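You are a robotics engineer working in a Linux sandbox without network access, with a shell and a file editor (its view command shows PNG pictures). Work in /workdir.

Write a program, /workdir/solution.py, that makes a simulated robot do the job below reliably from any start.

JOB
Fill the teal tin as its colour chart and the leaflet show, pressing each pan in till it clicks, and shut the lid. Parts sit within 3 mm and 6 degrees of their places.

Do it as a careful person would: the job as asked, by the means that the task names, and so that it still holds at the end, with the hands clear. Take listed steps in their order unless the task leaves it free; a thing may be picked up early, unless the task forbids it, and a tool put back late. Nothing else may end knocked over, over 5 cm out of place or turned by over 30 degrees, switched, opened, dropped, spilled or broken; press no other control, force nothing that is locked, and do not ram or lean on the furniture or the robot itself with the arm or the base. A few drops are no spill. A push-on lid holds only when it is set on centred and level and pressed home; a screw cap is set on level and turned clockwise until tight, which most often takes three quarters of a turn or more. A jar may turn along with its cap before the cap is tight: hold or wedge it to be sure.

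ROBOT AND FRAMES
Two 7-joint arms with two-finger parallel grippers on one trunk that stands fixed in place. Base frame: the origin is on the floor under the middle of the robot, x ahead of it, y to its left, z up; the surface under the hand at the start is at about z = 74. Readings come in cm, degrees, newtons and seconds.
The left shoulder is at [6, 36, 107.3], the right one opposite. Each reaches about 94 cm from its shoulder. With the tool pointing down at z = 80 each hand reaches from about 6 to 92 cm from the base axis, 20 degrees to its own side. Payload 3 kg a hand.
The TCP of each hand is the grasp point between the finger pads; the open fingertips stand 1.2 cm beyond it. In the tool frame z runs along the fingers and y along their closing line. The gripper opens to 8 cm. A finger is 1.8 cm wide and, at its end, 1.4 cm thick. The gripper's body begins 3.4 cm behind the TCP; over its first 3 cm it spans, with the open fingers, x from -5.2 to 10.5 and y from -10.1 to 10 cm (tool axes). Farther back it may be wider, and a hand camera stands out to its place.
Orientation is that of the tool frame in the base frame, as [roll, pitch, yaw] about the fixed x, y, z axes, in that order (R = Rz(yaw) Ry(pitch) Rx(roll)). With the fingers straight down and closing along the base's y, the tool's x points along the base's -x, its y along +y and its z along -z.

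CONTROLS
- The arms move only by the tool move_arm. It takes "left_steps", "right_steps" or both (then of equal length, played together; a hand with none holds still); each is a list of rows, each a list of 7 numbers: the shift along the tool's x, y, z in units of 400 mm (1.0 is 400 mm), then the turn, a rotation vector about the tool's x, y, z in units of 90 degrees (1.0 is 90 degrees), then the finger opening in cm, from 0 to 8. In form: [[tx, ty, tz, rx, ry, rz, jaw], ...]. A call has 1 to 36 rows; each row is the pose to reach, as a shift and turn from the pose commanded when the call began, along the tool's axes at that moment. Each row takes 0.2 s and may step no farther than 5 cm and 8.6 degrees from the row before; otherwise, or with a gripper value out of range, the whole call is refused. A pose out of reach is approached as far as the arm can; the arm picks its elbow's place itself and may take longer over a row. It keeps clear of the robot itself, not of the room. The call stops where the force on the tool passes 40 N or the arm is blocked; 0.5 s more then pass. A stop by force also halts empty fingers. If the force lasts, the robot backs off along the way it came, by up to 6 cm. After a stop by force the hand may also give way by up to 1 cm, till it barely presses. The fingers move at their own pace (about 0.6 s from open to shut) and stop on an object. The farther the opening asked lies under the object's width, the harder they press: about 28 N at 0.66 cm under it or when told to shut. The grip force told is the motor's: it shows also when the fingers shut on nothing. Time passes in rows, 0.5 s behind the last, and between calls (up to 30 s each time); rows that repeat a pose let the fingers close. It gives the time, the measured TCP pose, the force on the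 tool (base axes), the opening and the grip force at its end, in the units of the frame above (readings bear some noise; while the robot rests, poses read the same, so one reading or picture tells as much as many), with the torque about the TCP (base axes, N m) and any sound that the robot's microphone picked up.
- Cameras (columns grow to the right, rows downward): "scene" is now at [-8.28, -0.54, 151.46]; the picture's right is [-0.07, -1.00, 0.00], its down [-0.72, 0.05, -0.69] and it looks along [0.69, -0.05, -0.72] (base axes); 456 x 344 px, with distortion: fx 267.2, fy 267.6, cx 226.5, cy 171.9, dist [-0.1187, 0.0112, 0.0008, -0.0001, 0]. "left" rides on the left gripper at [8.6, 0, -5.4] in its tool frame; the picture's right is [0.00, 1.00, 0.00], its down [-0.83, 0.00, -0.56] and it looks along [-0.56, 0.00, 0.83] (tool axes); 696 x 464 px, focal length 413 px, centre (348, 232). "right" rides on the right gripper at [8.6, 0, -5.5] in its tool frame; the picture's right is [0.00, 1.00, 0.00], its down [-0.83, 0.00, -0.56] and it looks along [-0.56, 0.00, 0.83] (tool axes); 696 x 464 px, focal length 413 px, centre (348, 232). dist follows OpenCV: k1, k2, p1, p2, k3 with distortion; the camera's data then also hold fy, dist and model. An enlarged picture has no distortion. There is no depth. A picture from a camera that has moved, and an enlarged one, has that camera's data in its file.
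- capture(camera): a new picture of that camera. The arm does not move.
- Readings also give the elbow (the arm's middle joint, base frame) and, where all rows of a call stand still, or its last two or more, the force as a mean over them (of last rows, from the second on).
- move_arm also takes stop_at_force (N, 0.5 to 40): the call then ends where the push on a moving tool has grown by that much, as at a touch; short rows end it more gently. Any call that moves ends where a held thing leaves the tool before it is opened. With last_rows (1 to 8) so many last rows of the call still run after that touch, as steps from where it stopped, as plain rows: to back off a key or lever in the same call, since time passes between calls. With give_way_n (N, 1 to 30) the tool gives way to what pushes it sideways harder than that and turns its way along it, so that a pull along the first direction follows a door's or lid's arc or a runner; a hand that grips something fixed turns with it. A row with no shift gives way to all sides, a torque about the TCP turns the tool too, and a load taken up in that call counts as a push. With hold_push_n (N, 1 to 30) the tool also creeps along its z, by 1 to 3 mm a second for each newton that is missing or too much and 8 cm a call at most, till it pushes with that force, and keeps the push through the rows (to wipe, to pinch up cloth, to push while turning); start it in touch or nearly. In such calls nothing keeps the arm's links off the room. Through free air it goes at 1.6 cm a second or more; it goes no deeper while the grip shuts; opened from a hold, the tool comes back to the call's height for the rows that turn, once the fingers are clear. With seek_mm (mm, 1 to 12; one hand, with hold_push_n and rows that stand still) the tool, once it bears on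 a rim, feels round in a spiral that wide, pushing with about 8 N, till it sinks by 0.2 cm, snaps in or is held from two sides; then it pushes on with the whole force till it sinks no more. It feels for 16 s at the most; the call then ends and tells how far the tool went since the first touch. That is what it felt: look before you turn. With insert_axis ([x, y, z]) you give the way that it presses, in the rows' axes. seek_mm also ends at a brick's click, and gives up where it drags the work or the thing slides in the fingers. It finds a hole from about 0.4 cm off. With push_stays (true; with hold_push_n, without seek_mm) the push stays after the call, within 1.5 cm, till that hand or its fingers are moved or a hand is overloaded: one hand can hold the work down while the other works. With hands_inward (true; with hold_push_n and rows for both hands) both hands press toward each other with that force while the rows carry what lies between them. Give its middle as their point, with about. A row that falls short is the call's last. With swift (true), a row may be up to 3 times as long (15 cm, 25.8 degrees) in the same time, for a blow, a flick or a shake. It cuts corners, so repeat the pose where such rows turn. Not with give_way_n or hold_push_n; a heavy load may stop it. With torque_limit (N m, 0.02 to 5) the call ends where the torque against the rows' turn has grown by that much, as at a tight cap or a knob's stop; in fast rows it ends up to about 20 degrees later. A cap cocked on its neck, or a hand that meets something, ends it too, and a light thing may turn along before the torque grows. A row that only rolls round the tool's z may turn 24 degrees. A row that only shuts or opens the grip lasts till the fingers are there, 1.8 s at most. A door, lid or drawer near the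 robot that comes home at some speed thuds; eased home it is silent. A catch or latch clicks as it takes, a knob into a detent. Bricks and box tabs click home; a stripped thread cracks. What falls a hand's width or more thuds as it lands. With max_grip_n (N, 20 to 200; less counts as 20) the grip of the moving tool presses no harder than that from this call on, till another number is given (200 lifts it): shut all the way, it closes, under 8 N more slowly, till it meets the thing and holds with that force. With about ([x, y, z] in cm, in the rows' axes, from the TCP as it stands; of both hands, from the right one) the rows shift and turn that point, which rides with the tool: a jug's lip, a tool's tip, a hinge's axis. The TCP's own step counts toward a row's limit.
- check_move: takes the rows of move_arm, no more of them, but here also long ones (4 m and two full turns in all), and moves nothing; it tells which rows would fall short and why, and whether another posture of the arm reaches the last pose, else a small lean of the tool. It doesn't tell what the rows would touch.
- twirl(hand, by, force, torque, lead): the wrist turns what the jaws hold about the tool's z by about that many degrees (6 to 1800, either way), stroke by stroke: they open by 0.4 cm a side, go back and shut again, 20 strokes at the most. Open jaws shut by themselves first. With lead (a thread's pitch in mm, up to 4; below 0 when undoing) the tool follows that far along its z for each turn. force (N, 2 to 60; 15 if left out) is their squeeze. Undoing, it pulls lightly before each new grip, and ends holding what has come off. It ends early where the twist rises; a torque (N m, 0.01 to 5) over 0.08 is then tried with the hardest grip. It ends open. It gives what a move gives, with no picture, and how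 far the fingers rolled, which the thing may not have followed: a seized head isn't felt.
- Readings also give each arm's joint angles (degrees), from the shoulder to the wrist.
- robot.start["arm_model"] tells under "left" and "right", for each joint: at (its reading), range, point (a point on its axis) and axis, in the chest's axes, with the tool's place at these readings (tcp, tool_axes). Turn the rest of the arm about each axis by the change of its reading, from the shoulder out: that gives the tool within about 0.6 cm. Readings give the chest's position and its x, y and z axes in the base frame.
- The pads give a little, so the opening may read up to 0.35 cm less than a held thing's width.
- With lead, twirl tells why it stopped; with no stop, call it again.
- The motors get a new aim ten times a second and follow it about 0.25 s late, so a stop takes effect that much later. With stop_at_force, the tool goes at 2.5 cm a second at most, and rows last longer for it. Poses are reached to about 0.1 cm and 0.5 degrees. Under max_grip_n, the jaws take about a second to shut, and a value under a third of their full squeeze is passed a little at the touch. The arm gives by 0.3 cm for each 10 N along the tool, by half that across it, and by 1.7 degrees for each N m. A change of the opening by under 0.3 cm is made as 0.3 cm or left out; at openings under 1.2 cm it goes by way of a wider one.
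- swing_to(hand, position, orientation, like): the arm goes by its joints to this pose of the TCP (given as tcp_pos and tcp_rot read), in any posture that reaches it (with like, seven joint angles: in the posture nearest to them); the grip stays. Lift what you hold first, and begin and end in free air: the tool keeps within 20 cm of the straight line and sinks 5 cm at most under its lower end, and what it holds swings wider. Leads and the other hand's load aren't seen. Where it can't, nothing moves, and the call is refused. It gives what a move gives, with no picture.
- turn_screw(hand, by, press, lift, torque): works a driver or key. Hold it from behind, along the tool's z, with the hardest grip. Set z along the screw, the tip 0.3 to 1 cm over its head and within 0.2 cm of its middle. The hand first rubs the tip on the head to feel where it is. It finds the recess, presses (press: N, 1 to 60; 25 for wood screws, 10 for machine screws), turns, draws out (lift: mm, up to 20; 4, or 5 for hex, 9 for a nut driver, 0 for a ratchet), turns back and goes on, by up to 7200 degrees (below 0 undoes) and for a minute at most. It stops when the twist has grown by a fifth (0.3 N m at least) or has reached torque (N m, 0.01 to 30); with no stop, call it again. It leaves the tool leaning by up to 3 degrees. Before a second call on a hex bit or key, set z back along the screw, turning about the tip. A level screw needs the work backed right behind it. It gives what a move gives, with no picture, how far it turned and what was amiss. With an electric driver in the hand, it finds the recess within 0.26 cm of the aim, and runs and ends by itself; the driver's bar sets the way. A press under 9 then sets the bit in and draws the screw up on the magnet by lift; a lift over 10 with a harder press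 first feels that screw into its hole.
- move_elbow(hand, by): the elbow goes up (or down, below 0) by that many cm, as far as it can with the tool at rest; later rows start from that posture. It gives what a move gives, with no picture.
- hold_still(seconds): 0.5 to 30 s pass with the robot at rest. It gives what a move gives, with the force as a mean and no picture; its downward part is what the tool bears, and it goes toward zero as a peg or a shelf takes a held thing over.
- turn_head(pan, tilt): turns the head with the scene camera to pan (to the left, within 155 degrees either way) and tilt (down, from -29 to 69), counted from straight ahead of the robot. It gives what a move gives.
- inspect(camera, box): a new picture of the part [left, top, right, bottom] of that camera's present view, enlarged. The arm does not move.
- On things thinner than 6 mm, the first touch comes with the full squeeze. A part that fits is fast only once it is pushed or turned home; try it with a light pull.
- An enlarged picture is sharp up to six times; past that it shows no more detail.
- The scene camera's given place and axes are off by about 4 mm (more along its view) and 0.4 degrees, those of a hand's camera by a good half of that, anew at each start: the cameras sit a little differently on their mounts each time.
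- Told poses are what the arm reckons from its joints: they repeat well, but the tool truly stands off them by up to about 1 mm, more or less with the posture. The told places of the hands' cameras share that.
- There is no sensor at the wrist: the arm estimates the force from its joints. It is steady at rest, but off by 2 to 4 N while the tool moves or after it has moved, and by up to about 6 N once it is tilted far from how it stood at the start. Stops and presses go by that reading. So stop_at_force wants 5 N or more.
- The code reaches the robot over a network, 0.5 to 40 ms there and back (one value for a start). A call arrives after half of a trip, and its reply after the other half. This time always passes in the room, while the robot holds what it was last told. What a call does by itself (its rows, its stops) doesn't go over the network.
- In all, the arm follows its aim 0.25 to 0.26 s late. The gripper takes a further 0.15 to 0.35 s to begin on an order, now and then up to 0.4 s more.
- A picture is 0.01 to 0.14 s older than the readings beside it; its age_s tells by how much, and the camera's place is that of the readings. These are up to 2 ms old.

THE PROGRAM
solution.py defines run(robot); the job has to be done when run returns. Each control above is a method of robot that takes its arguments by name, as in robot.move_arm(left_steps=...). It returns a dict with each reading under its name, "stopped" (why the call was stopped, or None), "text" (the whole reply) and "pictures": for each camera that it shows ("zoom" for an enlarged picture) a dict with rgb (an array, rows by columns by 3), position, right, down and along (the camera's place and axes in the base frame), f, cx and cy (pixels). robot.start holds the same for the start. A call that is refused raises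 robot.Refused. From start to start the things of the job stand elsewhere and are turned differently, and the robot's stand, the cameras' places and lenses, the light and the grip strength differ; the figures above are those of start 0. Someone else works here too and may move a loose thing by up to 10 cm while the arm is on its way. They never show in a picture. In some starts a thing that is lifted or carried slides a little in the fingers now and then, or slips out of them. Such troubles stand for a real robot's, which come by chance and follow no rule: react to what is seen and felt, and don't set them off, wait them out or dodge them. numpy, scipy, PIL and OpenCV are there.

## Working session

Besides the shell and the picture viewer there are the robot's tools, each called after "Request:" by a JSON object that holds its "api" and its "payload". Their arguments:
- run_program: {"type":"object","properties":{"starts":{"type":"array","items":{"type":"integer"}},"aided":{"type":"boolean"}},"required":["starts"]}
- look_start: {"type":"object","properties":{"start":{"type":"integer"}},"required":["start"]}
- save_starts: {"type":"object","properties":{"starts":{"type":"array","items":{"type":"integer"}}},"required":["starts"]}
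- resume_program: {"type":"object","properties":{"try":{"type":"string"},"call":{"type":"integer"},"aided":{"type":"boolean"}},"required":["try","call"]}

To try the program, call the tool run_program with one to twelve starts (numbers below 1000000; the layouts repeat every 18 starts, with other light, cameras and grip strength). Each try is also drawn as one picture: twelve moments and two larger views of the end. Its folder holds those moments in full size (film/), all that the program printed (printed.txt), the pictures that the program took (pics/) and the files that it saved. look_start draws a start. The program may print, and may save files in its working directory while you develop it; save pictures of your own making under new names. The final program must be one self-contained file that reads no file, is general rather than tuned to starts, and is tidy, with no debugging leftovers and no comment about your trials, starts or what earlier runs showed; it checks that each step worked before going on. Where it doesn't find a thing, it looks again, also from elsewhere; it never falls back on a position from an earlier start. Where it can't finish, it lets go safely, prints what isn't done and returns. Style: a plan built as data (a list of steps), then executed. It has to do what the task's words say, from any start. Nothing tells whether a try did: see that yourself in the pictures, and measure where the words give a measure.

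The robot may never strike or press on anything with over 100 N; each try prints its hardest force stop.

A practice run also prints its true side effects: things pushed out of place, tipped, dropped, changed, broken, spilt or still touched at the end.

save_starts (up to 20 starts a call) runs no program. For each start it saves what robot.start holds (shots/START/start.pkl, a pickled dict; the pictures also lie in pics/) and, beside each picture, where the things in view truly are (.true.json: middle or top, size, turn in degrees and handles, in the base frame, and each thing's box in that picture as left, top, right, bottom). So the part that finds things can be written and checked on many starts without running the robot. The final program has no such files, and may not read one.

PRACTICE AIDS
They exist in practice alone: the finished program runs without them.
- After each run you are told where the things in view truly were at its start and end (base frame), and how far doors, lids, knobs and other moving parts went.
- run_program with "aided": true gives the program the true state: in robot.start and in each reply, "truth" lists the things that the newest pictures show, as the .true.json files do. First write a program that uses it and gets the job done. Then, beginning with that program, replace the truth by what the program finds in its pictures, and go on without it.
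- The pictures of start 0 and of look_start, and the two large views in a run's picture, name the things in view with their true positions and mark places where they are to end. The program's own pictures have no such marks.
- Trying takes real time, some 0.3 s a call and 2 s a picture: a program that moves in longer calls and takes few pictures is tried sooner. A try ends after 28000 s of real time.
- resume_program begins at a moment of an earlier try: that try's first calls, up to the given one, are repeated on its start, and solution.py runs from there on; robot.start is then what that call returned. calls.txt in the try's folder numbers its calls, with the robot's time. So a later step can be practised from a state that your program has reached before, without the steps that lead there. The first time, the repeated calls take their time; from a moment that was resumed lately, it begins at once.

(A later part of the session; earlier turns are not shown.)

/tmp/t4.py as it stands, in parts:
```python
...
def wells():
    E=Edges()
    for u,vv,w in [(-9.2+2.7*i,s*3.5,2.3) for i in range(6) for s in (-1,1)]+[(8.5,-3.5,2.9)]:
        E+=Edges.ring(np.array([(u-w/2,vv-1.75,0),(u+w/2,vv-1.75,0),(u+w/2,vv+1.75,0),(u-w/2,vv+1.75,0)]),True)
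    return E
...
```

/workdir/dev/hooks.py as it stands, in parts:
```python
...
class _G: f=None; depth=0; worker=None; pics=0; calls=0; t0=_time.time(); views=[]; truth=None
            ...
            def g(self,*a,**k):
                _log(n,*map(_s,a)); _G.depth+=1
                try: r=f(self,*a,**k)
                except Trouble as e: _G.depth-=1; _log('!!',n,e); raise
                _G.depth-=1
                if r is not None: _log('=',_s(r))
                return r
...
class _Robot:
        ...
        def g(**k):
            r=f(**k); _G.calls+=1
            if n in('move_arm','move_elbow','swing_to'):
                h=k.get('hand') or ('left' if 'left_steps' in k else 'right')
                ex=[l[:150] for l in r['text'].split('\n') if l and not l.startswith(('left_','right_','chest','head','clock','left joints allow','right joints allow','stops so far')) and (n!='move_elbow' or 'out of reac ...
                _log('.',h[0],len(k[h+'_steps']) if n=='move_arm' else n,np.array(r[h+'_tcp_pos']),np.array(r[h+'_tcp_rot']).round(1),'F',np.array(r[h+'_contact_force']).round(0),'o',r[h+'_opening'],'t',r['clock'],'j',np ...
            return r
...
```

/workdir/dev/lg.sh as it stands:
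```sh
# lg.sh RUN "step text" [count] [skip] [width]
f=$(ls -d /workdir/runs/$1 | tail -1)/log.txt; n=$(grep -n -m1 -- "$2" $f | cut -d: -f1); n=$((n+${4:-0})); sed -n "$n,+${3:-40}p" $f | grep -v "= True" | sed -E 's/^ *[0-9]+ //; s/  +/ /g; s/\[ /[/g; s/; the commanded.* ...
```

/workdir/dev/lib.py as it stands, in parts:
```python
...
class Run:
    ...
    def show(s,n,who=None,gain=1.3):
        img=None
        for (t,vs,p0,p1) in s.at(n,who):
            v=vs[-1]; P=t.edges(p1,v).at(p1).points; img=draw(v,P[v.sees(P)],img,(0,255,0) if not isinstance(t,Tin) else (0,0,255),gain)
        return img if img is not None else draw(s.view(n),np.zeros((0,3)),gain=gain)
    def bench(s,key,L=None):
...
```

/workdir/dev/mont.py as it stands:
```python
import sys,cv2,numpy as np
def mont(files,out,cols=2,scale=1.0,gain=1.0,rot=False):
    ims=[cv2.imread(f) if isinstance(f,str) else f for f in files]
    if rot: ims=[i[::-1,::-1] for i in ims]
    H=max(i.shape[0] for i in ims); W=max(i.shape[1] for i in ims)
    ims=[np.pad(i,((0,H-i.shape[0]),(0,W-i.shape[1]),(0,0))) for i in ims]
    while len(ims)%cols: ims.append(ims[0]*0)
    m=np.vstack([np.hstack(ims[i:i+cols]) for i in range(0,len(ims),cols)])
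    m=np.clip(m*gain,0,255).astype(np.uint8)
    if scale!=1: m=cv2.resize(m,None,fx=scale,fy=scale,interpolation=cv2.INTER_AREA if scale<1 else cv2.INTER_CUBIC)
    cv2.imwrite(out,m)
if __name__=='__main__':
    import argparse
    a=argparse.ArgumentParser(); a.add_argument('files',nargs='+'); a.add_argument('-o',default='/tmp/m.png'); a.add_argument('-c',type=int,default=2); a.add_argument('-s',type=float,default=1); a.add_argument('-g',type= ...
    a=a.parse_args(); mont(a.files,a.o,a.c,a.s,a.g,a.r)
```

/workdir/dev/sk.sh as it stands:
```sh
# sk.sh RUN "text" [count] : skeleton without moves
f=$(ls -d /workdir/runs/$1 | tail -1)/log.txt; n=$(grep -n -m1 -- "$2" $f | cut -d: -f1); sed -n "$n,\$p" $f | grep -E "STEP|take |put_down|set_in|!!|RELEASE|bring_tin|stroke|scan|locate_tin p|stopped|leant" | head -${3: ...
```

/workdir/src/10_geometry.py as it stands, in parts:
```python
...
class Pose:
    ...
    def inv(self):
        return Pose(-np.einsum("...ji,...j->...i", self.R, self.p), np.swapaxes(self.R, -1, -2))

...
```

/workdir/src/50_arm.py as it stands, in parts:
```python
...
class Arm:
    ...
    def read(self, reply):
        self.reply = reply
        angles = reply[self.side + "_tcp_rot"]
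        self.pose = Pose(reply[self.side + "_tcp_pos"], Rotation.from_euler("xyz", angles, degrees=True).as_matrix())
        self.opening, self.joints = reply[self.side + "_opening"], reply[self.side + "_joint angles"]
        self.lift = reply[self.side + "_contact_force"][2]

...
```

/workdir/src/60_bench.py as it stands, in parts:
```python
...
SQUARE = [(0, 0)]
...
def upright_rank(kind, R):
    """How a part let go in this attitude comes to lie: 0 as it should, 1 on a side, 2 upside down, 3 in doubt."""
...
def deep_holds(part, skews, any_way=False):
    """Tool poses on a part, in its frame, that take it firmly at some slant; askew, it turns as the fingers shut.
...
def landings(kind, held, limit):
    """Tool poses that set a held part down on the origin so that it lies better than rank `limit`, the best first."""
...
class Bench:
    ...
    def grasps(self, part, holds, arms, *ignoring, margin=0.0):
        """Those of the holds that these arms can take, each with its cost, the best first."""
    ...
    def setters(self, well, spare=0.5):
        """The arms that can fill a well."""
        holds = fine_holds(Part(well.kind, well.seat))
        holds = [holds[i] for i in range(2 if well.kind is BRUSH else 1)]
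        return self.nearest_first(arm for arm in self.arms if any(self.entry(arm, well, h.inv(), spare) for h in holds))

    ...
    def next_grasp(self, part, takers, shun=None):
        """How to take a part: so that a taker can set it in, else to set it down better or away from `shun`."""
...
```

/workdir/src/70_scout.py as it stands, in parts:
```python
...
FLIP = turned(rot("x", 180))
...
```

Request:
{"api": "run_program", "payload": {"starts": [55,57,60,63,64,65,67,68,70,71]}}

```text
start 55: the program ran to its end; ended at 660 s after 525 calls; force stops 0; side effects: none; picture: runs/021_start55/film.png
truly, at the start (base frame, cm): teal tin middle [56.6, -0.7, 74.8], turned -92.0 degrees; white eraser middle [53.4, -29.1, 75.4], turned 47.0 degrees; travel brush middle [64.9, -25.9, 76.2], turned -95.0 degrees; large green pan middle [47.9, 33.7, 75.4], turned -113.0 degrees; large red pan middle [56.9, 21.5, 75.4], turned 165.0 degrees; large grey pan middle [48.7, 20.4, 75.4], turned -97.0 degrees; large blue pan middle [58.6, 32.2, 75.4], turned -92.0 degrees; large yellow pan middle [56.2, 27.3, 75.4], turned 65.0 degrees; large brown pan middle [56.9, 14.3, 75.1], turned 95.0 degrees; large pink pan middle [64.6, 29.3, 75.4], turned 61.0 degrees; large black pan middle [65.6, 24.5, 75.4], turned -97.0 degrees; large teal pan middle [47.1, 27.1, 75.4], turned -173.0 degrees; large purple pan middle [48.0, -29.1, 75.4], turned 19.0 degrees; large beige pan middle [47.7, -21.3, 75.4], turned 20.0 degrees; large orange pan middle [58.6, -34.5, 75.4], turned 16.0 degrees; round gold pan middle [59.8, -20.4, 75.4], turned 119.0 degrees
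truly, at the end (base frame, cm): teal tin middle [57.0, -0.9, 74.8], turned -91.0 degrees; white eraser middle [53.3, -9.3, 75.1], turned -91.0 degrees; travel brush middle [57.0, -0.8, 75.5], turned -91.0 degrees; large green pan middle [53.7, 5.7, 75.1], turned -91.0 degrees; large red pan middle [60.6, 2.8, 75.1], turned 89.0 degrees; large grey pan middle [53.4, -2.4, 75.1], turned -91.0 degrees; large blue pan middle [60.4, -5.3, 75.1], turned -91.0 degrees; large yellow pan middle [60.7, 8.2, 75.1], turned 89.0 degrees; large brown pan middle [53.5, 0.3, 75.1], turned 88.0 degrees; large pink pan middle [60.5, 0.1, 75.1], turned 88.0 degrees; large black pan middle [53.4, -5.1, 75.1], turned -91.0 degrees; large teal pan middle [53.7, 8.4, 75.1], turned -91.0 degrees; large purple pan middle [60.4, -2.6, 75.1], turned 89.0 degrees; large beige pan middle [53.6, 3.0, 75.1], turned 89.0 degrees; large orange pan middle [60.6, 5.5, 75.1], turned -91.0 degrees; round gold pan middle [60.3, -9.5, 75.1], turned 104.0 degrees
set in the back row, pan 3: the right hand was stopped in row 13 (right hand): the held thing left the tool
The tin is filled and shut.
calls 525 real 394 s

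start 57: the program ran to its end; ended at 1838 s after 1408 calls; force stops 0; side effects: none; picture: runs/021_start57/film.png
truly, at the start (base frame, cm): teal tin middle [64.2, -17.1, 74.8], turned 96.0 degrees; white eraser middle [58.8, -44.8, 75.4], turned 88.0 degrees; travel brush middle [70.6, -40.5, 76.2], turned -90.0 degrees; large green pan middle [53.0, 16.5, 75.4], turned 38.0 degrees; large red pan middle [62.3, -1.4, 75.2], turned -96.0 degrees; large grey pan middle [51.9, -2.2, 75.1], turned 37.0 degrees; large blue pan middle [63.2, 16.1, 75.4], turned -82.0 degrees; large yellow pan middle [55.0, 10.3, 75.4], turned 138.0 degrees; large brown pan middle [69.9, 3.1, 75.4], turned -137.0 degrees; large pink pan middle [72.6, 21.7, 75.1], turned -94.0 degrees; large black pan middle [71.3, 9.6, 75.4], turned -87.0 degrees; large teal pan middle [69.6, -1.9, 75.1], turned -71.0 degrees; large purple pan middle [52.0, -32.9, 75.4], turned -172.0 degrees; large beige pan middle [66.8, -45.1, 75.4], turned 37.0 degrees; large orange pan middle [54.8, -51.8, 74.8], turned -86.0 degrees; round gold pan middle [59.8, -33.4, 75.4], turned 14.0 degrees
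truly, at the end (base frame, cm): teal tin middle [63.4, -17.2, 74.8], turned 90.0 degrees; white eraser middle [66.9, -8.7, 75.1], turned -90.0 degrees; travel brush middle [73.5, -57.2, 74.5], turned 162.0 degrees; large green pan middle [66.9, -23.7, 75.1], turned 89.0 degrees; large red pan middle [59.9, -21.0, 75.1], turned -89.0 degrees; large grey pan middle [66.9, -15.6, 75.1], turned 90.0 degrees; large blue pan middle [59.9, -12.9, 75.1], turned 90.0 degrees; large yellow pan middle [59.9, -26.4, 75.1], turned -90.0 degrees; large brown pan middle [66.9, -18.3, 75.1], turned -89.0 degrees; large pink pan middle [59.9, -18.3, 75.1], turned -90.0 degrees; large black pan middle [66.9, -12.9, 75.1], turned 90.0 degrees; large teal pan middle [66.9, -26.4, 75.1], turned 90.0 degrees; large purple pan middle [59.9, -15.6, 75.1], turned -90.0 degrees; large beige pan middle [66.9, -21.0, 75.1], turned 90.0 degrees; large orange pan middle [59.9, -23.7, 75.1], turned 90.0 degrees; round gold pan middle [59.9, -8.7, 75.1], turned -164.0 degrees
set in the back row, pan 4: the pan is not where it was
set in the brush: the part for the brush does not get there
set in the brush: the part for the brush does not get there
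set in the brush: the part for the brush does not get there
set in the brush: the part for the brush does not get there
set in the brush: the part for the brush does not get there
set in the brush: the part for the brush does not get there
set in the brush: the part for the brush does not get there
set in the brush: the part for the brush does not get there
set in the brush: the part for the brush does not get there
set in the brush: the part for the brush does not get there
Not done: set in the brush; find the filled tin; lower the lid; press the lid shut
calls 1408 real 927 s

start 60: the program ran to its end; ended at 775 s after 606 calls; force stops 0; side effects: none; picture: runs/021_start60/film.png
truly, at the start (base frame, cm): teal tin middle [75.6, -15.6, 74.8], turned -99.0 degrees; white eraser middle [68.1, -51.2, 75.2], turned -143.0 degrees; travel brush middle [80.6, -40.5, 76.2], turned -90.0 degrees; large green pan middle [71.1, 16.9, 75.4], turned -58.0 degrees; large red pan middle [63.1, 11.3, 75.4], turned 25.0 degrees; large grey pan middle [61.6, -1.2, 75.2], turned 34.0 degrees; large blue pan middle [71.8, 8.2, 75.4], turned 18.0 degrees; large yellow pan middle [64.1, 5.1, 75.4], turned 62.0 degrees; large brown pan middle [77.0, 16.9, 75.4], turned 63.0 degrees; large pink pan middle [76.7, 2.0, 75.4], turned 120.0 degrees; large black pan middle [81.8, 9.2, 75.4], turned 6.0 degrees; large teal pan middle [76.2, 11.5, 75.4], turned 14.0 degrees; large purple pan middle [66.1, -32.2, 75.4], turned 72.0 degrees; large beige pan middle [61.0, -37.1, 75.4], turned 80.0 degrees; large orange pan middle [61.7, -52.3, 74.8], turned 79.0 degrees; round gold pan middle [74.5, -39.3, 75.4], turned 2.0 degrees
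truly, at the end (base frame, cm): teal tin middle [73.3, -15.4, 74.8], turned -99.0 degrees; white eraser middle [68.5, -23.3, 75.1], turned -99.0 degrees; travel brush middle [73.3, -15.4, 75.5], turned -99.0 degrees; large green pan middle [70.9, -8.5, 75.1], turned -99.0 degrees; large red pan middle [77.4, -12.3, 75.1], turned -99.0 degrees; large grey pan middle [69.6, -16.5, 75.1], turned -99.0 degrees; large blue pan middle [76.1, -20.2, 75.1], turned -99.0 degrees; large yellow pan middle [78.2, -6.9, 75.1], turned -99.0 degrees; large brown pan middle [70.0, -13.8, 75.1], turned -100.0 degrees; large pink pan middle [76.9, -14.9, 75.1], turned 82.0 degrees; large black pan middle [69.2, -19.1, 75.1], turned -100.0 degrees; large teal pan middle [71.3, -5.8, 75.1], turned 81.0 degrees; large purple pan middle [76.5, -17.6, 75.1], turned 80.0 degrees; large beige pan middle [70.5, -11.1, 75.1], turned 81.0 degrees; large orange pan middle [77.8, -9.6, 75.1], turned 81.0 degrees; round gold pan middle [75.4, -24.4, 75.1], turned -93.0 degrees
The tin is filled and shut.
calls 606 real 375 s

start 63: the program ran to its end; ended at 631 s after 518 calls; force stops 0; side effects: none; picture: runs/021_start63/film.png
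truly, at the start (base frame, cm): teal tin middle [62.3, -10.5, 74.8], turned -90.0 degrees; white eraser middle [56.9, -40.2, 75.4], turned 19.0 degrees; travel brush middle [67.8, -34.4, 76.2], turned -87.0 degrees; large green pan middle [52.5, 22.9, 75.4], turned 121.0 degrees; large red pan middle [55.3, 12.1, 75.4], turned 87.0 degrees; large grey pan middle [52.3, 2.6, 74.8], turned 93.0 degrees; large blue pan middle [55.1, 17.7, 75.4], turned -166.0 degrees; large yellow pan middle [64.8, 13.5, 75.4], turned -96.0 degrees; large brown pan middle [61.1, 4.0, 74.8], turned 43.0 degrees; large pink pan middle [70.2, 23.8, 75.4], turned 83.0 degrees; large black pan middle [71.7, 16.0, 75.4], turned -90.0 degrees; large teal pan middle [58.8, 23.8, 75.4], turned -165.0 degrees; large purple pan middle [59.0, -26.1, 75.4], turned -5.0 degrees; large beige pan middle [53.7, -32.8, 75.4], turned -16.0 degrees; large orange pan middle [64.3, -42.4, 75.4], turned 75.0 degrees; round gold pan middle [63.6, -27.6, 75.4], turned -102.0 degrees
truly, at the end (base frame, cm): teal tin middle [62.9, -10.6, 74.8], turned -90.0 degrees; white eraser middle [59.4, -19.1, 75.1], turned -89.0 degrees; travel brush middle [62.9, -10.6, 75.5], turned -90.0 degrees; large green pan middle [59.5, -4.1, 75.1], turned -90.0 degrees; large red pan middle [66.4, -6.8, 75.1], turned -90.0 degrees; large grey pan middle [59.4, -12.2, 75.1], turned 89.0 degrees; large blue pan middle [66.4, -14.9, 75.1], turned 90.0 degrees; large yellow pan middle [66.5, -1.4, 75.1], turned -90.0 degrees; large brown pan middle [59.4, -9.5, 75.1], turned -90.0 degrees; large pink pan middle [66.4, -9.5, 75.1], turned 89.0 degrees; large black pan middle [59.4, -14.9, 75.1], turned -90.0 degrees; large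 teal pan middle [59.5, -1.4, 75.1], turned -90.0 degrees; large purple pan middle [66.4, -12.2, 75.1], turned -90.0 degrees; large beige pan middle [59.4, -6.8, 75.1], turned -90.0 degrees; large orange pan middle [66.5, -4.1, 75.1], turned 90.0 degrees; round gold pan middle [66.4, -19.1, 75.1], turned -107.0 degrees
The tin is filled and shut.
calls 518 real 322 s

start 64: the program ran to its end; ended at 1182 s after 960 calls; force stops 0; side effects: none; picture: runs/021_start64/film.png
truly, at the start (base frame, cm): teal tin middle [70.0, -6.5, 74.8], turned -97.0 degrees; white eraser middle [63.8, -35.5, 75.4], turned -150.0 degrees; travel brush middle [75.6, -30.5, 76.2], turned -90.0 degrees; large green pan middle [60.0, 9.7, 75.4], turned -12.0 degrees; large red pan middle [65.6, 16.6, 75.4], turned -95.0 degrees; large grey pan middle [56.0, 12.5, 75.4], turned 174.0 degrees; large blue pan middle [56.0, 26.0, 75.4], turned 64.0 degrees; large yellow pan middle [69.1, 21.5, 75.4], turned -134.0 degrees; large brown pan middle [66.3, 12.9, 75.4], turned -86.0 degrees; large pink pan middle [75.0, 23.2, 75.4], turned 6.0 degrees; large black pan middle [67.8, 8.5, 75.2], turned 69.0 degrees; large teal pan middle [76.7, 15.1, 75.4], turned 33.0 degrees; large purple pan middle [70.5, -26.1, 75.4], turned 130.0 degrees; large beige pan middle [69.1, -34.0, 75.4], turned 106.0 degrees; large orange pan middle [54.1, -39.3, 75.4], turned 48.0 degrees; round gold pan middle [63.3, -25.6, 75.4], turned 24.0 degrees
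truly, at the end (base frame, cm): teal tin middle [70.2, -6.4, 74.8], turned -97.0 degrees; white eraser middle [63.8, -35.5, 75.4], turned -150.0 degrees; travel brush middle [75.6, -30.5, 76.2], turned -90.0 degrees; large green pan middle [60.0, 9.7, 75.4], turned -12.0 degrees; large red pan middle [74.1, -3.0, 75.1], turned -97.0 degrees; large grey pan middle [56.0, 12.5, 75.4], turned 174.0 degrees; large blue pan middle [56.0, 26.0, 75.4], turned 64.0 degrees; large yellow pan middle [74.8, 2.3, 75.1], turned -97.0 degrees; large brown pan middle [66.3, 12.9, 75.4], turned -86.0 degrees; large pink pan middle [55.6, -3.3, 74.8], turned 124.0 degrees; large black pan middle [67.9, 8.7, 75.2], turned 70.0 degrees; large teal pan middle [76.7, 15.1, 75.4], turned 33.0 degrees; large purple pan middle [70.5, -26.1, 75.4], turned 130.0 degrees; large beige pan middle [69.1, -34.0, 75.4], turned 106.0 degrees; large orange pan middle [74.5, -0.4, 75.1], turned 83.0 degrees; round gold pan middle [63.3, -25.6, 75.4], turned 24.0 degrees
set in the back row, pan 4: the right hand was stopped in row 5 (right hand): the held thing left the tool
set in the back row, pan 4: the part for the back row, pan 4 does not get there
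set in the back row, pan 4: the part for the back row, pan 4 does not get there
set in the back row, pan 4: the part for the back row, pan 4 does not get there
set in the back row, pan 4: the part for the back row, pan 4 does not get there
set in the back row, pan 4: the part for the back row, pan 4 does not get there
set in the back row, pan 4: the part for the back row, pan 4 does not get there
set in the back row, pan 4: the part for the back row, pan 4 does not get there
set in the back row, pan 4: the part for the back row, pan 4 does not get there
set in the back row, pan 4: the part for the back row, pan 4 does not get there
Not done: set in the back row, pan 4; press in the back row, pan 4; set in the back row, pan 5; press in the back row, pan 5; set in the back row, pan 6; press in the back row, pan 6; set in the front row, pan 1; press in the front row, pan 1; set in the front row, pan 2; press in the front row, pan 2; set in the front row, pan 3; press in the front row, pan 3; set in the front row, pan 4; press in the front row, pan 4; set in the front row, pan 5; press in the front row, pan 5; set in the front row, pan 6; press in the front row, pan 6; set in the eraser; set in the round pan; press in the round pan; set in the brush; find the filled tin; lower the lid; press the lid shut
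calls 960 real 587 s

start 65: the program ran to its end; ended at 690 s after 568 calls; force stops 0; side effects: none; picture: runs/021_start65/film.png
truly, at the start (base frame, cm): teal tin middle [69.7, -15.6, 74.8], turned -94.0 degrees; white eraser middle [67.6, -48.0, 75.4], turned -150.0 degrees; travel brush middle [75.6, -40.5, 76.2], turned -90.0 degrees; large green pan middle [58.1, 16.0, 75.4], turned -83.0 degrees; large red pan middle [60.8, 8.8, 75.4], turned 84.0 degrees; large grey pan middle [58.9, 2.8, 75.4], turned -85.0 degrees; large blue pan middle [62.6, 17.3, 75.4], turned 20.0 degrees; large yellow pan middle [65.3, -0.9, 75.2], turned 84.0 degrees; large brown pan middle [68.0, 15.8, 75.4], turned 74.0 degrees; large pink pan middle [57.9, -2.3, 75.1], turned 150.0 degrees; large black pan middle [74.5, 10.3, 75.4], turned -85.0 degrees; large teal pan middle [72.3, 0.9, 75.4], turned -81.0 degrees; large purple pan middle [59.4, -35.9, 75.4], turned 67.0 degrees; large beige pan middle [57.8, -40.5, 75.4], turned -86.0 degrees; large orange pan middle [60.5, -51.2, 75.2], turned 77.0 degrees; round gold pan middle [65.5, -34.2, 75.4], turned -171.0 degrees
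truly, at the end (base frame, cm): teal tin middle [70.0, -15.3, 74.8], turned -94.0 degrees; white eraser middle [66.0, -23.5, 75.1], turned 86.0 degrees; travel brush middle [70.1, -15.2, 75.5], turned -94.0 degrees; large green pan middle [67.0, -8.6, 75.1], turned -94.0 degrees; large red pan middle [73.8, -11.8, 75.1], turned 85.0 degrees; large grey pan middle [66.4, -16.7, 75.1], turned -94.0 degrees; large blue pan middle [73.2, -19.8, 75.1], turned -94.0 degrees; large yellow pan middle [74.2, -6.4, 75.1], turned 86.0 degrees; large brown pan middle [66.6, -14.0, 75.1], turned -94.0 degrees; large pink pan middle [73.6, -14.5, 75.1], turned 86.0 degrees; large black pan middle [66.3, -19.4, 75.1], turned -94.0 degrees; large teal pan middle [67.2, -5.9, 75.1], turned -94.0 degrees; large purple pan middle [73.4, -17.2, 75.1], turned 86.0 degrees; large beige pan middle [66.8, -11.3, 75.1], turned -94.0 degrees; large orange pan middle [74.0, -9.1, 75.1], turned 87.0 degrees; round gold pan middle [72.9, -24.0, 75.1], turned 175.0 degrees
set in the back row, pan 3: the right hand was stopped in row 5 (right hand): the held thing left the tool
The tin is filled and shut.
calls 568 real 354 s

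start 67: the program ran to its end; ended at 749 s after 589 calls; force stops 0; side effects: none; picture: runs/021_start67/film.png
truly, at the start (base frame, cm): teal tin middle [75.0, -1.9, 74.8], turned -92.0 degrees; white eraser middle [69.4, -33.6, 75.4], turned 14.0 degrees; travel brush middle [80.6, -25.5, 76.2], turned -90.0 degrees; large green pan middle [61.8, 32.1, 75.4], turned -123.0 degrees; large red pan middle [75.6, 14.6, 75.4], turned -179.0 degrees; large grey pan middle [60.9, 18.7, 75.4], turned -166.0 degrees; large blue pan middle [71.4, 30.9, 75.4], turned -84.0 degrees; large yellow pan middle [75.5, 25.8, 75.4], turned -19.0 degrees; large brown pan middle [67.4, 14.7, 75.4], turned -115.0 degrees; large pink pan middle [80.1, 31.9, 75.4], turned 1.0 degrees; large black pan middle [80.4, 22.3, 75.4], turned -46.0 degrees; large teal pan middle [61.2, 13.2, 75.1], turned -75.0 degrees; large purple pan middle [68.6, -24.5, 75.4], turned -144.0 degrees; large beige pan middle [76.5, -25.2, 75.4], turned -132.0 degrees; large orange pan middle [64.1, -33.6, 75.4], turned -93.0 degrees; round gold pan middle [63.1, -27.6, 75.4], turned -74.0 degrees
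truly, at the end (base frame, cm): teal tin middle [71.4, -2.0, 74.8], turned -100.0 degrees; white eraser middle [66.5, -9.8, 75.1], turned -100.0 degrees; travel brush middle [71.4, -2.0, 75.5], turned -99.0 degrees; large green pan middle [69.0, 5.0, 75.1], turned -100.0 degrees; large red pan middle [75.5, 1.1, 75.1], turned -100.0 degrees; large grey pan middle [67.7, -3.0, 75.1], turned -99.0 degrees; large blue pan middle [74.1, -6.9, 75.1], turned 80.0 degrees; large yellow pan middle [76.4, 6.5, 75.1], turned 80.0 degrees; large brown pan middle [68.1, -0.4, 75.1], turned -100.0 degrees; large pink pan middle [75.0, -1.5, 75.1], turned 81.0 degrees; large black pan middle [67.2, -5.7, 75.1], turned 81.0 degrees; large teal pan middle [69.5, 7.6, 75.1], turned -100.0 degrees; large purple pan middle [74.6, -4.2, 75.1], turned 80.0 degrees; large beige pan middle [68.6, 2.3, 75.1], turned 80.0 degrees; large orange pan middle [75.9, 3.8, 75.1], turned 80.0 degrees; round gold pan middle [73.4, -11.0, 75.1], turned -150.0 degrees
The tin is filled and shut.
calls 589 real 373 s

start 68: the program ran to its end; ended at 607 s after 506 calls; force stops 0; side effects: none; picture: runs/021_start68/film.png
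truly, at the start (base frame, cm): teal tin middle [57.3, -15.5, 74.8], turned -90.0 degrees; white eraser middle [52.8, -43.4, 75.4], turned 171.0 degrees; travel brush middle [65.2, -41.3, 76.2], turned -94.0 degrees; large green pan middle [46.4, 18.4, 75.4], turned 153.0 degrees; large red pan middle [48.3, 9.5, 75.4], turned -96.0 degrees; large grey pan middle [45.6, 2.8, 75.4], turned -63.0 degrees; large blue pan middle [56.3, 19.2, 75.4], turned -20.0 degrees; large yellow pan middle [52.1, 5.2, 75.4], turned -177.0 degrees; large brown pan middle [66.3, 11.3, 75.4], turned 40.0 degrees; large pink pan middle [61.5, 16.9, 75.4], turned 38.0 degrees; large black pan middle [59.0, -1.5, 75.1], turned 86.0 degrees; large teal pan middle [63.3, 5.0, 75.4], turned 37.0 degrees; large purple pan middle [58.6, -31.0, 75.4], turned 166.0 degrees; large beige pan middle [52.7, -35.9, 75.4], turned -171.0 degrees; large orange pan middle [44.3, -46.5, 75.4], turned 43.0 degrees; round gold pan middle [60.9, -42.2, 75.4], turned 68.0 degrees
truly, at the end (base frame, cm): teal tin middle [57.7, -15.4, 74.8], turned -90.0 degrees; white eraser middle [54.1, -23.9, 75.1], turned 90.0 degrees; travel brush middle [57.7, -15.3, 75.5], turned -91.0 degrees; large green pan middle [54.2, -8.9, 75.1], turned 90.0 degrees; large red pan middle [61.2, -11.6, 75.1], turned 91.0 degrees; large grey pan middle [54.2, -17.0, 75.1], turned -90.0 degrees; large blue pan middle [61.2, -19.7, 75.1], turned -90.0 degrees; large yellow pan middle [61.2, -6.2, 75.1], turned -90.0 degrees; large brown pan middle [54.2, -14.3, 75.1], turned -91.0 degrees; large pink pan middle [61.2, -14.3, 75.1], turned -90.0 degrees; large black pan middle [54.2, -19.7, 75.1], turned -90.0 degrees; large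 teal pan middle [54.2, -6.2, 75.1], turned 91.0 degrees; large purple pan middle [61.2, -17.0, 75.1], turned 90.0 degrees; large beige pan middle [54.2, -11.6, 75.1], turned 90.0 degrees; large orange pan middle [61.2, -8.9, 75.1], turned 90.0 degrees; round gold pan middle [61.2, -23.9, 75.1], turned 81.0 degrees
The tin is filled and shut.
calls 506 real 315 s

start 70: the program ran to its end; ended at 633 s after 523 calls; force stops 0; side effects: none; picture: runs/021_start70/film.png
truly, at the start (base frame, cm): teal tin middle [63.6, -10.4, 74.8], turned -91.0 degrees; white eraser middle [59.9, -45.2, 75.4], turned -56.0 degrees; travel brush middle [70.6, -35.5, 76.2], turned -90.0 degrees; large green pan middle [53.3, 18.5, 75.4], turned -18.0 degrees; large red pan middle [53.0, 12.6, 75.4], turned -108.0 degrees; large grey pan middle [51.2, 5.9, 75.4], turned -32.0 degrees; large blue pan middle [49.9, 23.6, 75.4], turned -173.0 degrees; large yellow pan middle [60.7, 20.8, 75.4], turned 96.0 degrees; large brown pan middle [59.6, 2.5, 75.1], turned -85.0 degrees; large pink pan middle [71.5, 22.9, 75.4], turned 110.0 degrees; large black pan middle [63.7, 10.5, 75.4], turned -78.0 degrees; large teal pan middle [69.8, 9.5, 75.4], turned -3.0 degrees; large purple pan middle [51.1, -39.4, 75.4], turned 49.0 degrees; large beige pan middle [54.9, -24.5, 75.1], turned -97.0 degrees; large orange pan middle [54.4, -45.9, 75.3], turned -62.0 degrees; round gold pan middle [63.7, -24.8, 75.2], turned -95.0 degrees
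truly, at the end (base frame, cm): teal tin middle [64.2, -10.6, 74.8], turned -90.0 degrees; white eraser middle [60.6, -19.1, 75.1], turned -90.0 degrees; travel brush middle [64.2, -10.5, 75.5], turned -90.0 degrees; large green pan middle [60.8, -4.1, 75.1], turned 90.0 degrees; large red pan middle [67.7, -6.8, 75.1], turned 89.0 degrees; large grey pan middle [60.7, -12.2, 75.1], turned 89.0 degrees; large blue pan middle [67.7, -14.9, 75.1], turned 89.0 degrees; large yellow pan middle [67.8, -1.4, 75.1], turned 89.0 degrees; large brown pan middle [60.7, -9.5, 75.1], turned 90.0 degrees; large pink pan middle [67.7, -9.5, 75.1], turned 90.0 degrees; large black pan middle [60.7, -14.9, 75.1], turned -90.0 degrees; large teal pan middle [60.8, -1.4, 75.1], turned 89.0 degrees; large purple pan middle [67.7, -12.2, 75.1], turned 90.0 degrees; large beige pan middle [60.7, -6.8, 75.1], turned -90.0 degrees; large orange pan middle [67.8, -4.1, 75.1], turned -90.0 degrees; round gold pan middle [67.7, -19.1, 75.1], turned -169.0 degrees
The tin is filled and shut.
calls 523 real 353 s

start 71: the program ran to its end; ended at 699 s after 575 calls; force stops 0; side effects: none; picture: runs/021_start71/film.png
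truly, at the start (base frame, cm): teal tin middle [62.3, -5.5, 74.8], turned -90.0 degrees; white eraser middle [56.4, -40.7, 75.4], turned -168.0 degrees; travel brush middle [70.6, -30.5, 76.2], turned -90.0 degrees; large green pan middle [52.8, 25.4, 75.4], turned -81.0 degrees; large red pan middle [52.7, 19.5, 75.4], turned -68.0 degrees; large grey pan middle [55.1, 10.0, 75.4], turned 1.0 degrees; large blue pan middle [60.8, 27.5, 75.4], turned -6.0 degrees; large yellow pan middle [61.3, 19.5, 75.4], turned -88.0 degrees; large brown pan middle [64.8, 9.0, 75.2], turned -160.0 degrees; large pink pan middle [66.2, 24.9, 75.4], turned -44.0 degrees; large black pan middle [67.2, 19.3, 75.4], turned 32.0 degrees; large teal pan middle [70.1, 8.4, 74.8], turned 78.0 degrees; large purple pan middle [64.9, -19.7, 75.2], turned -102.0 degrees; large beige pan middle [51.2, -27.6, 75.4], turned 33.0 degrees; large orange pan middle [51.1, -40.8, 75.3], turned 151.0 degrees; round gold pan middle [63.6, -25.2, 75.4], turned -33.0 degrees
truly, at the end (base frame, cm): teal tin middle [63.0, -5.7, 74.8], turned -90.0 degrees; white eraser middle [59.6, -14.2, 75.1], turned 90.0 degrees; travel brush middle [63.0, -5.7, 75.5], turned -90.0 degrees; large green pan middle [59.5, 0.8, 75.1], turned -90.0 degrees; large red pan middle [66.5, -1.9, 75.1], turned -89.0 degrees; large grey pan middle [59.5, -7.3, 75.1], turned 90.0 degrees; large blue pan middle [66.6, -10.0, 75.1], turned 90.0 degrees; large yellow pan middle [66.5, 3.5, 75.1], turned 91.0 degrees; large brown pan middle [59.5, -4.6, 75.1], turned -90.0 degrees; large pink pan middle [66.5, -4.6, 75.1], turned 90.0 degrees; large black pan middle [59.6, -10.0, 75.1], turned 89.0 degrees; large teal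 pan middle [59.5, 3.5, 75.1], turned -90.0 degrees; large purple pan middle [66.5, -7.3, 75.1], turned 90.0 degrees; large beige pan middle [59.5, -1.9, 75.1], turned 91.0 degrees; large orange pan middle [66.5, 0.8, 75.1], turned 90.0 degrees; round gold pan middle [66.6, -14.2, 75.1], turned -140.0 degrees
set in the back row, pan 1: the pan is not where it was
set in the eraser: the eraser is not where it was
The tin is filled and shut.
calls 575 real 359 s
```

```bash
cd /workdir; sh dev/sk.sh '021_start57' 'STEP set in the brush' 16 170; echo; sh dev/lg.sh '021_start57' 'STEP set in the brush' 45 0 170 | grep -v move_elbow; echo; sh dev/sk.sh '021_start64' 'STEP set in the back row, pan 4' 24 170
```

```text
c573 #### STEP set in the brush
c573 take brush([70.73 -40.58 76.21] y0.2 t90.0) G(right ([0. 0.9 0. ] y90.0 t90.0) 2.3)
c580 put_down [right left] brush([70.66 -40.54 78.65] y-0.0 t87.5)
c586 RELEASE brush [-40.11 -9.75 -0.12] yaw -18.1 tilt 89.5 held [0.04 -0.02 1.07]
c589 take brush([73.45 -57.23 74.57] y-107.5 t90.0) G(right ([0. 0.9 0. ] y90.0 t90.0) 2.3)
c596 put_down [right left] brush([73.35 -57.2 76.91] y-107.5 t87.4)
c599 RELEASE brush [-40.15 -9.79 -0.19] yaw -17.8 tilt 89.7 held [0.15 -0.02 1.08]
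c602 take brush([73.49 -57.27 74.64] y-107.2 t90.0) G(right ([0. 0.9 0. ] y90.0 t90.0) 2.3)
c609 put_down [right left] brush([73.39 -57.33 76.92] y-107.0 t87.6)
c612 RELEASE brush [-40.03 -9.77 -0.24] yaw -18.1 tilt 90.2 held [0.11 -0.02 1.08]
c615 take brush([73.47 -57.17 74.63] y-107.4 t90.0) G(right ([0. 0.9 0. ] y90.0 t90.0) 2.3)
c622 put_down [right left] brush([73.34 -57.16 76.88] y-107.2 t87.4)
c625 RELEASE brush [-40.04 -9.78 -0.19] yaw -18.1 tilt 90.2 held [0.12 -0.02 1.12]
c628 take brush([73.49 -57.19 74.62] y-107.4 t90.0) G(right ([0. 0.9 0. ] y90.0 t90.0) 2.3)
c635 put_down [right left] brush([73.46 -57.24 76.9 ] y-107.4 t87.4)
c638 RELEASE brush [-40.09 -9.7 -0.24] yaw -17.7 tilt 90.0 held [0.05 -0.02 1.14]

c573 #### STEP set in the brush
c573 fill brush
c573 take brush([70.73 -40.58 76.21] y0.2 t90.0) G(right ([0. 0.9 0. ] y90.0 t90.0) 2.3)
c574 . r 16 [70.73 -40.65 80.45] [-180. 0.2 -89.8] F [2. 2. -1.] o 2.3
c574 check right brush([70.73 -40.58 76.21] y0.2 t90.0)
c575 check p575 ([70.63 -40.49 76.31] y-0.2 t90.0) s0.86 n184) d [-0.09 0.09 0.11] 0.4
c576 . r 2 [70.63 -40.43 79.09] [179.9 -0.4 -90.3] F [2. 1. -2.] o 2.3
c577 . r 7 [70.61 -40.5 77.15] [179.9 -0.4 -90.3] F [4. 1. -2.] o 2.3
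c578 . r 3 [70.61 -40.5 77.16] [179.9 -0.3 -90.3] F [4. 1. -2.] o 0.87
c579 . r 5 [70.65 -40.5 79.67] [179.9 -0.4 -90.3] F [1. 0. -1.] o 0.87
c580 weigh_up p580 ([70.66 -40.54 78.65] y-0.0 t87.5) s0.92 n95) d [0.01 -0.06 -0.18] 2.4
c580 put_down [right left] brush([70.66 -40.54 78.65] y-0.0 t87.5)
c581 . r 17 [73.38 -57.22 79.59] [179.7 1.9 162.7] F [1. 1. -1.] o 0.87
c583 . r 2 [73.41 -57.23 78.22] [-179.9 2. 162.2] F [1. 1. -1.] o 0.87
c585 weigh_up p585 ([73.44 -57.21 77.15] y-107.7 t89.5) s0.99 n97) d [-0.01 -0.01 -0.04] 0.5
c586 . r 11 [73.36 -57.21 75.79] [-179.8 2. 162.2] F [2. 0. -1.] o 0.87
c586 RELEASE brush [-40.11 -9.75 -0.12] yaw -18.1 tilt 89.5 held [0.04 -0.02 1.07]
c587 . r 3 [73.36 -57.21 75.79] [-179.8 2. 162.2] F [2. 0. -1.] o 1.96
c588 . r 5 [73.33 -57.19 79.2 ] [-179.8 2. 162.2] F [2. 0. -2.] o 1.96
c588 find_again right brush([73.35 -57.23 74.53] y-107.8 t90.0)
c588 check right brush([73.35 -57.23 74.53] y-107.8 t90.0)
c589 check p589 ([73.45 -57.23 74.57] y-107.5 t90.0) s0.91 n182) d [0.11 0.01 0.05] 0.3
c589 take brush([73.45 -57.23 74.57] y-107.5 t90.0) G(right ([0. 0.9 0. ] y90.0 t90.0) 2.3)
c590 . r 4 [73.48 -57.24 79.03] [179.8 0. 162.6] F [2. -0. -2.] o 2.27
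c590 check right brush([73.45 -57.23 74.57] y-107.5 t90.0)
c591 check p591 ([73.44 -57.22 74.6 ] y-107.5 t90.0) s0.90 n182) d [-0.01 0.01 0.03] 0.0
c592 . r 2 [73.38 -57.25 77.31] [179.8 0. 162.6] F [1. 1. -0.] o 2.27
c593 . r 7 [73.51 -57.28 75.49] [179.8 0. 162.6] F [2. 1. 1.] o 2.27
c594 . r 3 [73.53 -57.18 75.49] [-179.9 0.1 162.6] F [3. 0. 1.] o 0.87
c595 . r 5 [73.5 -57.22 77.98] [-179.9 0.1 162.6] F [2. -0. -2.] o 0.87
c596 weigh_up p596 ([73.35 -57.2 76.91] y-107.5 t87.4) s1.00 n100) d [-0.08 0. -0.18] 2.7
c596 put_down [right left] brush([73.35 -57.2 76.91] y-107.5 t87.4)
c597 . r 4 [73.5 -57.25 78.21] [-180. 2.6 162.6] F [2. -1. -0.] o 0.87
c598 weigh_up p598 ([73.39 -57.24 77.13] y-107.5 t89.8) s1.00 n100) d [-0.01 0. -0.01] 0.2
c599 . r 11 [73.5 -57.28 75.74] [-180. 2.6 162.6] F [2. -0. -1.] o 0.87
c599 RELEASE brush [-40.15 -9.79 -0.19] yaw -17.8 tilt 89.7 held [0.15 -0.02 1.08]
c600 . r 3 [73.5 -57.28 75.74] [-180. 2.6 162.6] F [2. -0. -1.] o 1.96
c601 . r 5 [73.41 -57.25 79.28] [-180. 2.6 162.6] F [1. -0. -0.] o 1.96
c601 find_again right brush([73.39 -57.27 74.53] y-107.5 t90.0)
c601 check right brush([73.39 -57.27 74.53] y-107.5 t90.0)
c602 check p602 ([73.49 -57.27 74.64] y-107.2 t90.0) s0.90 n182) d [0.09 0. 0.11] 0.3

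c154 #### STEP set in the back row, pan 4
c154 take pan([74.9 23.25 75.31] y6.3 t0.0)[1. 0.54 0.74] G(left ([0. 0. 0.8] y180.0 t0.0) 4.7)
c164 put_down [right] pan([75.01 23.28 77.85] y6.1 t0.3)[0.83 0.48 0.63]
c167 RELEASE back row, pan 4 [-22.61 -17.07 -0.02] yaw 78.0 tilt 0.2 held [-0.12 0.01 0.86]
c170 take pan([59.43 18.77 75.42] y-18.2 t0.0)[0.9 0.5 0.66] G(right ([0. 0. 1.2] y-90.0 t0.0) 3.5)
c181 set_in back row, pan 4
c183 . r 8 [67.08 -4.9 79.23] [179.2 -0.8 173.3] F [-0. 0. 0.] o 0.0 stopped in row 5 (right hand): the held thing left the tool
c183 !! set_in the right hand was stopped in row 5 (right hand): the held thing left the tool
c183 !! fill the right hand was stopped in row 5 (right hand): the held thing left the tool
c189 locate_tin p189 ([70.18 -6.33 74.73] y-97.1 t0.0) s1.00 n2640) d [-0.01 0.01 0. ] 0.1
c189 scan [67.08 -4.9 74.93] 0
c197 take pan([57.53 -3.63 74.66] y85.1 t0.0) G(right ([0. 0. -0.8] y180.0 t0.0) 4.7)
c205 put_down [right] pan([57.51 -3.56 77.15] y85.4 t2.3)[0.78 0.78 0.77]
c208 RELEASE back row, pan 4 [-0.01 -18.54 0.98] yaw -49.0 tilt 176.7 held [0.03 -0.01 0.75]
c211 take pan([55.38 -3.32 74.75] y33.7 t1.2)[0.78 0.78 0.77] G(right ([0.02 0. -0.8 ] y180.0 t1.2) 4.7)
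c218 put_down [right] pan([55.32 -3.36 77.33] y33.4 t0.8)[0.78 0.78 0.77]
c221 RELEASE back row, pan 4 [-0.08 -18.43 0.99] yaw -49.6 tilt 179.0 held [0.11 -0. 0.76]
c224 take pan([55.49 -3.28 74.74] y33.4 t1.5)[0.78 0.78 0.77] G(right ([0.02 0. -0.8 ] y180.0 t1.4) 4.7)
c231 put_down [right] pan([55.59 -3.19 77.19] y33.7 t2.2)[0.76 0.76 0.77]
c234 RELEASE back row, pan 4 [-0.03 -18.51 1. ] yaw -49.2 tilt 177.0 held [0.03 -0. 0.78]
c237 take pan([55.44 -3.35 74.75] y33.3 t1.3)[0.76 0.76 0.77] G(right ([0.02 -0. -0.8 ] y180.0 t1.3) 4.7)
c244 put_down [right] pan([55.48 -3.34 77.25] y33.5 t2.1)[0.76 0.75 0.76]
c247 RELEASE back row, pan 4 [-0.07 -18.5 -0.64] yaw -49.5 tilt 2.2 held [0.04 -0. 0.71]
c250 take pan([55.51 -3.28 74.73] y33.8 t0.0)[0.8 0.8 0.8] G(right ([0. 0. -0.8] y180.0 t0.0) 4.7)
```

```bash
cd /workdir && cat > /tmp/d1.py <<'EOF'
exec(open('/workdir/dev/lib.py').read())
r=Run('021_start64'); b=r.bench('end')
part=min(b.parts,key=lambda p:np.linalg.norm(p.pose.p[:2]-(55.5,-3.3)))
print(part.pose.p,part.pose.tilt,part.colour,b.table,len(b.parts))
well=b.tin.wells[3]; takers=b.setters(well); print([a.side for a in takers])
for flip in (0,1):
    if flip: part.pose=part.pose@FLIP
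    print('rank',upright_rank(part.kind,part.pose.R),'next',b.next_grasp(part,takers))
    holds=deep_holds(part,SQUARE); gs=b.grasps(part,holds,b.arms); print(len(holds.p),len(gs))
    print([ (round(float(c),1),[round(float(x),1) for x,_ in landings(part.kind,g.hold.inv(),2)]) for c,g in gs[:120] if landings(part.kind,g.hold.inv(),2)][:10])
mont([r.show(n) for n in (196,204,211,217)],'/tmp/m5.png',2,0.8)
EOF
python /tmp/d1.py; sh dev/lg.sh '021_start64' 'c189 .*scan' 42 0 170 | grep -v move_elbow
```

```text
[55.523 -3.268 74.762] 178.98015808872572 [0.711 0.713 0.715] 73.92291931555681 12
['right']
rank 2 next None
84 170
[]
rank 0 next Grasp(arm=<__main__.Arm object at 0x7f52065d7610>, hold=<__main__.Pose object at 0x7f5205c43e30>, jaw=np.float64(3.5))
84 170
[(5.2, [0.0, 1.0, 5.0]), (5.4, [0.0, 1.0, 5.0]), (5.5, [0.0, 0.1, 5.9]), (5.8, [0.0, 0.1, 5.9]), (5.8, [0.0, 1.0, 5.0]), (6.0, [0.0, 1.0, 5.0]), (6.1, [0.0, 0.1, 5.9]), (6.2, [0.0, 1.0, 5.0]), (6.3, [0.0, 0.1, 5.9]), (6.6, [0.0, 1.0, 5.0])]
c189 scan [67.08 -4.9 74.93] 0
c190 . r 4 [62.91 -7.1 99.47] [179.6 -14.1 -153. ] F [1. -1. 0.] o 8.0
c194 check right pan([57.52 -3.61 74.53] y85.2 t0.0)
c195 check p195 ([57.53 -3.63 74.66] y85.1 t0.0) s1.00 n95) d [0. -0.03 0.13] 0.1
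c196 check right pan([67.88 8.83 75.06] y70.2 t17.4)[0.2 0.2 0.22]
c197 check p197 ([67.85 8.78 75.14] y70.2 t17.2) s0.96 n202) d [-0.03 -0.05 0.08] 0.2
c197 take pan([57.53 -3.63 74.66] y85.1 t0.0) G(right ([0. 0. -0.8] y180.0 t0.0) 4.7)
c198 . r 17 [57.48 -3.69 78.96] [180. -0.3 -94.7] F [-1. 1. 0.] o 4.71
c199 check right pan([57.53 -3.63 74.66] y85.1 t0.0)
c200 check p200 ([57.55 -3.64 74.74] y85.0 t1.6) s0.97 n117) d [0.02 -0.01 0.08] 1.6
c201 . r 2 [57.54 -3.7 77.34] [-179.8 1.5 -95.2] F [0. 0. 1.] o 4.71
c202 . r 7 [57.49 -3.71 75.57] [-179.8 1.5 -95.2] F [-0. -0. 2.] o 4.71
c203 . r 3 [57.53 -3.72 75.58] [-179.8 1.5 -95.2] F [0. -0. 2.] o 3.33
c204 . r 5 [57.49 -3.74 78.03] [-179.8 1.5 -95.2] F [0. -0. -2.] o 3.33
c205 weigh_up p205 ([57.51 -3.56 77.15] y85.4 t2.3) s0.92 n67) d [0.01 0.1 -0.04] 0.9
c205 put_down [right] pan([57.51 -3.56 77.15] y85.4 t2.3)[0.78 0.78 0.77]
c206 . r 11 [55.41 -3.37 78.2 ] [-179.6 -0.6 -146. ] F [0. -1. -1.] o 3.33
c207 weigh_up p207 ([55.5 -3.32 77.33] y34.5 t0.7) s0.57 n135) d [-0.04 -0.03 0.02] 0.8
c207 weigh_up p207 ([55.39 -3.4 77.45] y34.4 t3.3) s0.77 n143) d [-0.14 -0.12 0.13] 3.4
c207 weigh_up p207 ([55.72 -3.29 77.17] y34.7 t14.0) s0.42 n129) d [0.19 0. -0.15] 1.1
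c207 weigh_up p207 ([55.1 -3.59 77.73] y32.2 t9.0) s0.62 n153) d [-0.44 -0.3 0.42] 6.7
c207 weigh_up p207 ([55.87 -3.17 76.89] y33.6 t8.8) s0.65 n132) d [0.34 0.12 -0.03] 8.9
c207 weigh_up p207 ([55.66 -3.2 77.08] y34.7 t28.8) s0.37 n144) d [0.13 0.09 0.17] 13.7
c207 weigh_up p207 ([55.82 -3.11 76.9 ] y35.6 t9.0) s0.65 n131) d [0.28 0.18 -0.02] 6.1
c207 weigh_up p207 ([55.4 -3.4 77.43] y33.9 t3.3) s0.76 n149) d [-0.55 -0.39 0.13] 3.4
c207 weigh_up p207 ([55.42 -3.38 77.42] y33.1 t2.5) s0.70 n142) d [-0.53 -0.37 0.11] 17.3
c207 weigh_up p207 ([55.44 -3.36 77.76] y32.2 t24.7) s0.68 n71) d [-0.51 -0.35 0.45] 10.0
c207 weigh_up p207 ([55.39 -3.41 77.45] y34.8 t3.2) s0.78 n143) d [-0.56 -0.39 0.54] 3.3
c207 weigh_up p207 ([55.77 -3.26 77.12] y33.4 t13.8) s0.40 n135) d [-0.18 -0.24 0.21] 2.6
c207 weigh_up p207 ([55.31 -3.5 77.54] y33.8 t5.6) s0.70 n147) d [-0.64 -0.49 0.64] 9.4
c207 weigh_up p207 ([55.41 -3.39 77.43] y34.0 t3.3) s0.79 n150) d [0.29 0.18 0.11] 3.4
c207 weigh_up p207 ([55.47 -3.35 77.32] y34.4 t28.4) s0.42 n155) d [0.35 0.22 -0. ] 13.4
c207 weigh_up p207 ([55.84 -3.15 76.9 ] y34.8 t8.9) s0.65 n132) d [0.72 0.42 -0.42] 6.1
c207 weigh_up p207 ([55.21 -3.38 76.86] y42.6 t6.9) s0.25 n145) d [0.09 0.19 -0.06] 10.7
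c207 weigh_up p207 ([55.21 -3.87 77.03] y25.9 t29.5) s0.32 n168) d [0.09 -0.3 0.11] 22.9
c207 weigh_up p207 ([55.35 -3.51 76.68] y29.7 t15.8) s0.19 n142) d [0.23 0.07 -0.24] 5.1
c208 . r 11 [55.38 -3.37 75.67] [-179.5 -0.6 -146.5] F [1. -2. 1.] o 3.33
c208 RELEASE back row, pan 4 [-0.01 -18.54 0.98] yaw -49.0 tilt 176.7 held [0.03 -0.01 0.75]
c209 . r 3 [55.38 -3.37 75.67] [-179.6 -0.6 -146.5] F [1. -2. 1.] o 4.43Traceback (most recent call last):
  File "/tmp/d1.py", line 11, in <module>
    mont([r.show(n) for n in (196,204,211,217)],'/tmp/m5.png',2,0.8)
          ~~~~~~^^^
  File "<string>", line 69, in show
  File "<string>", line 56, in view
KeyError: 204
```

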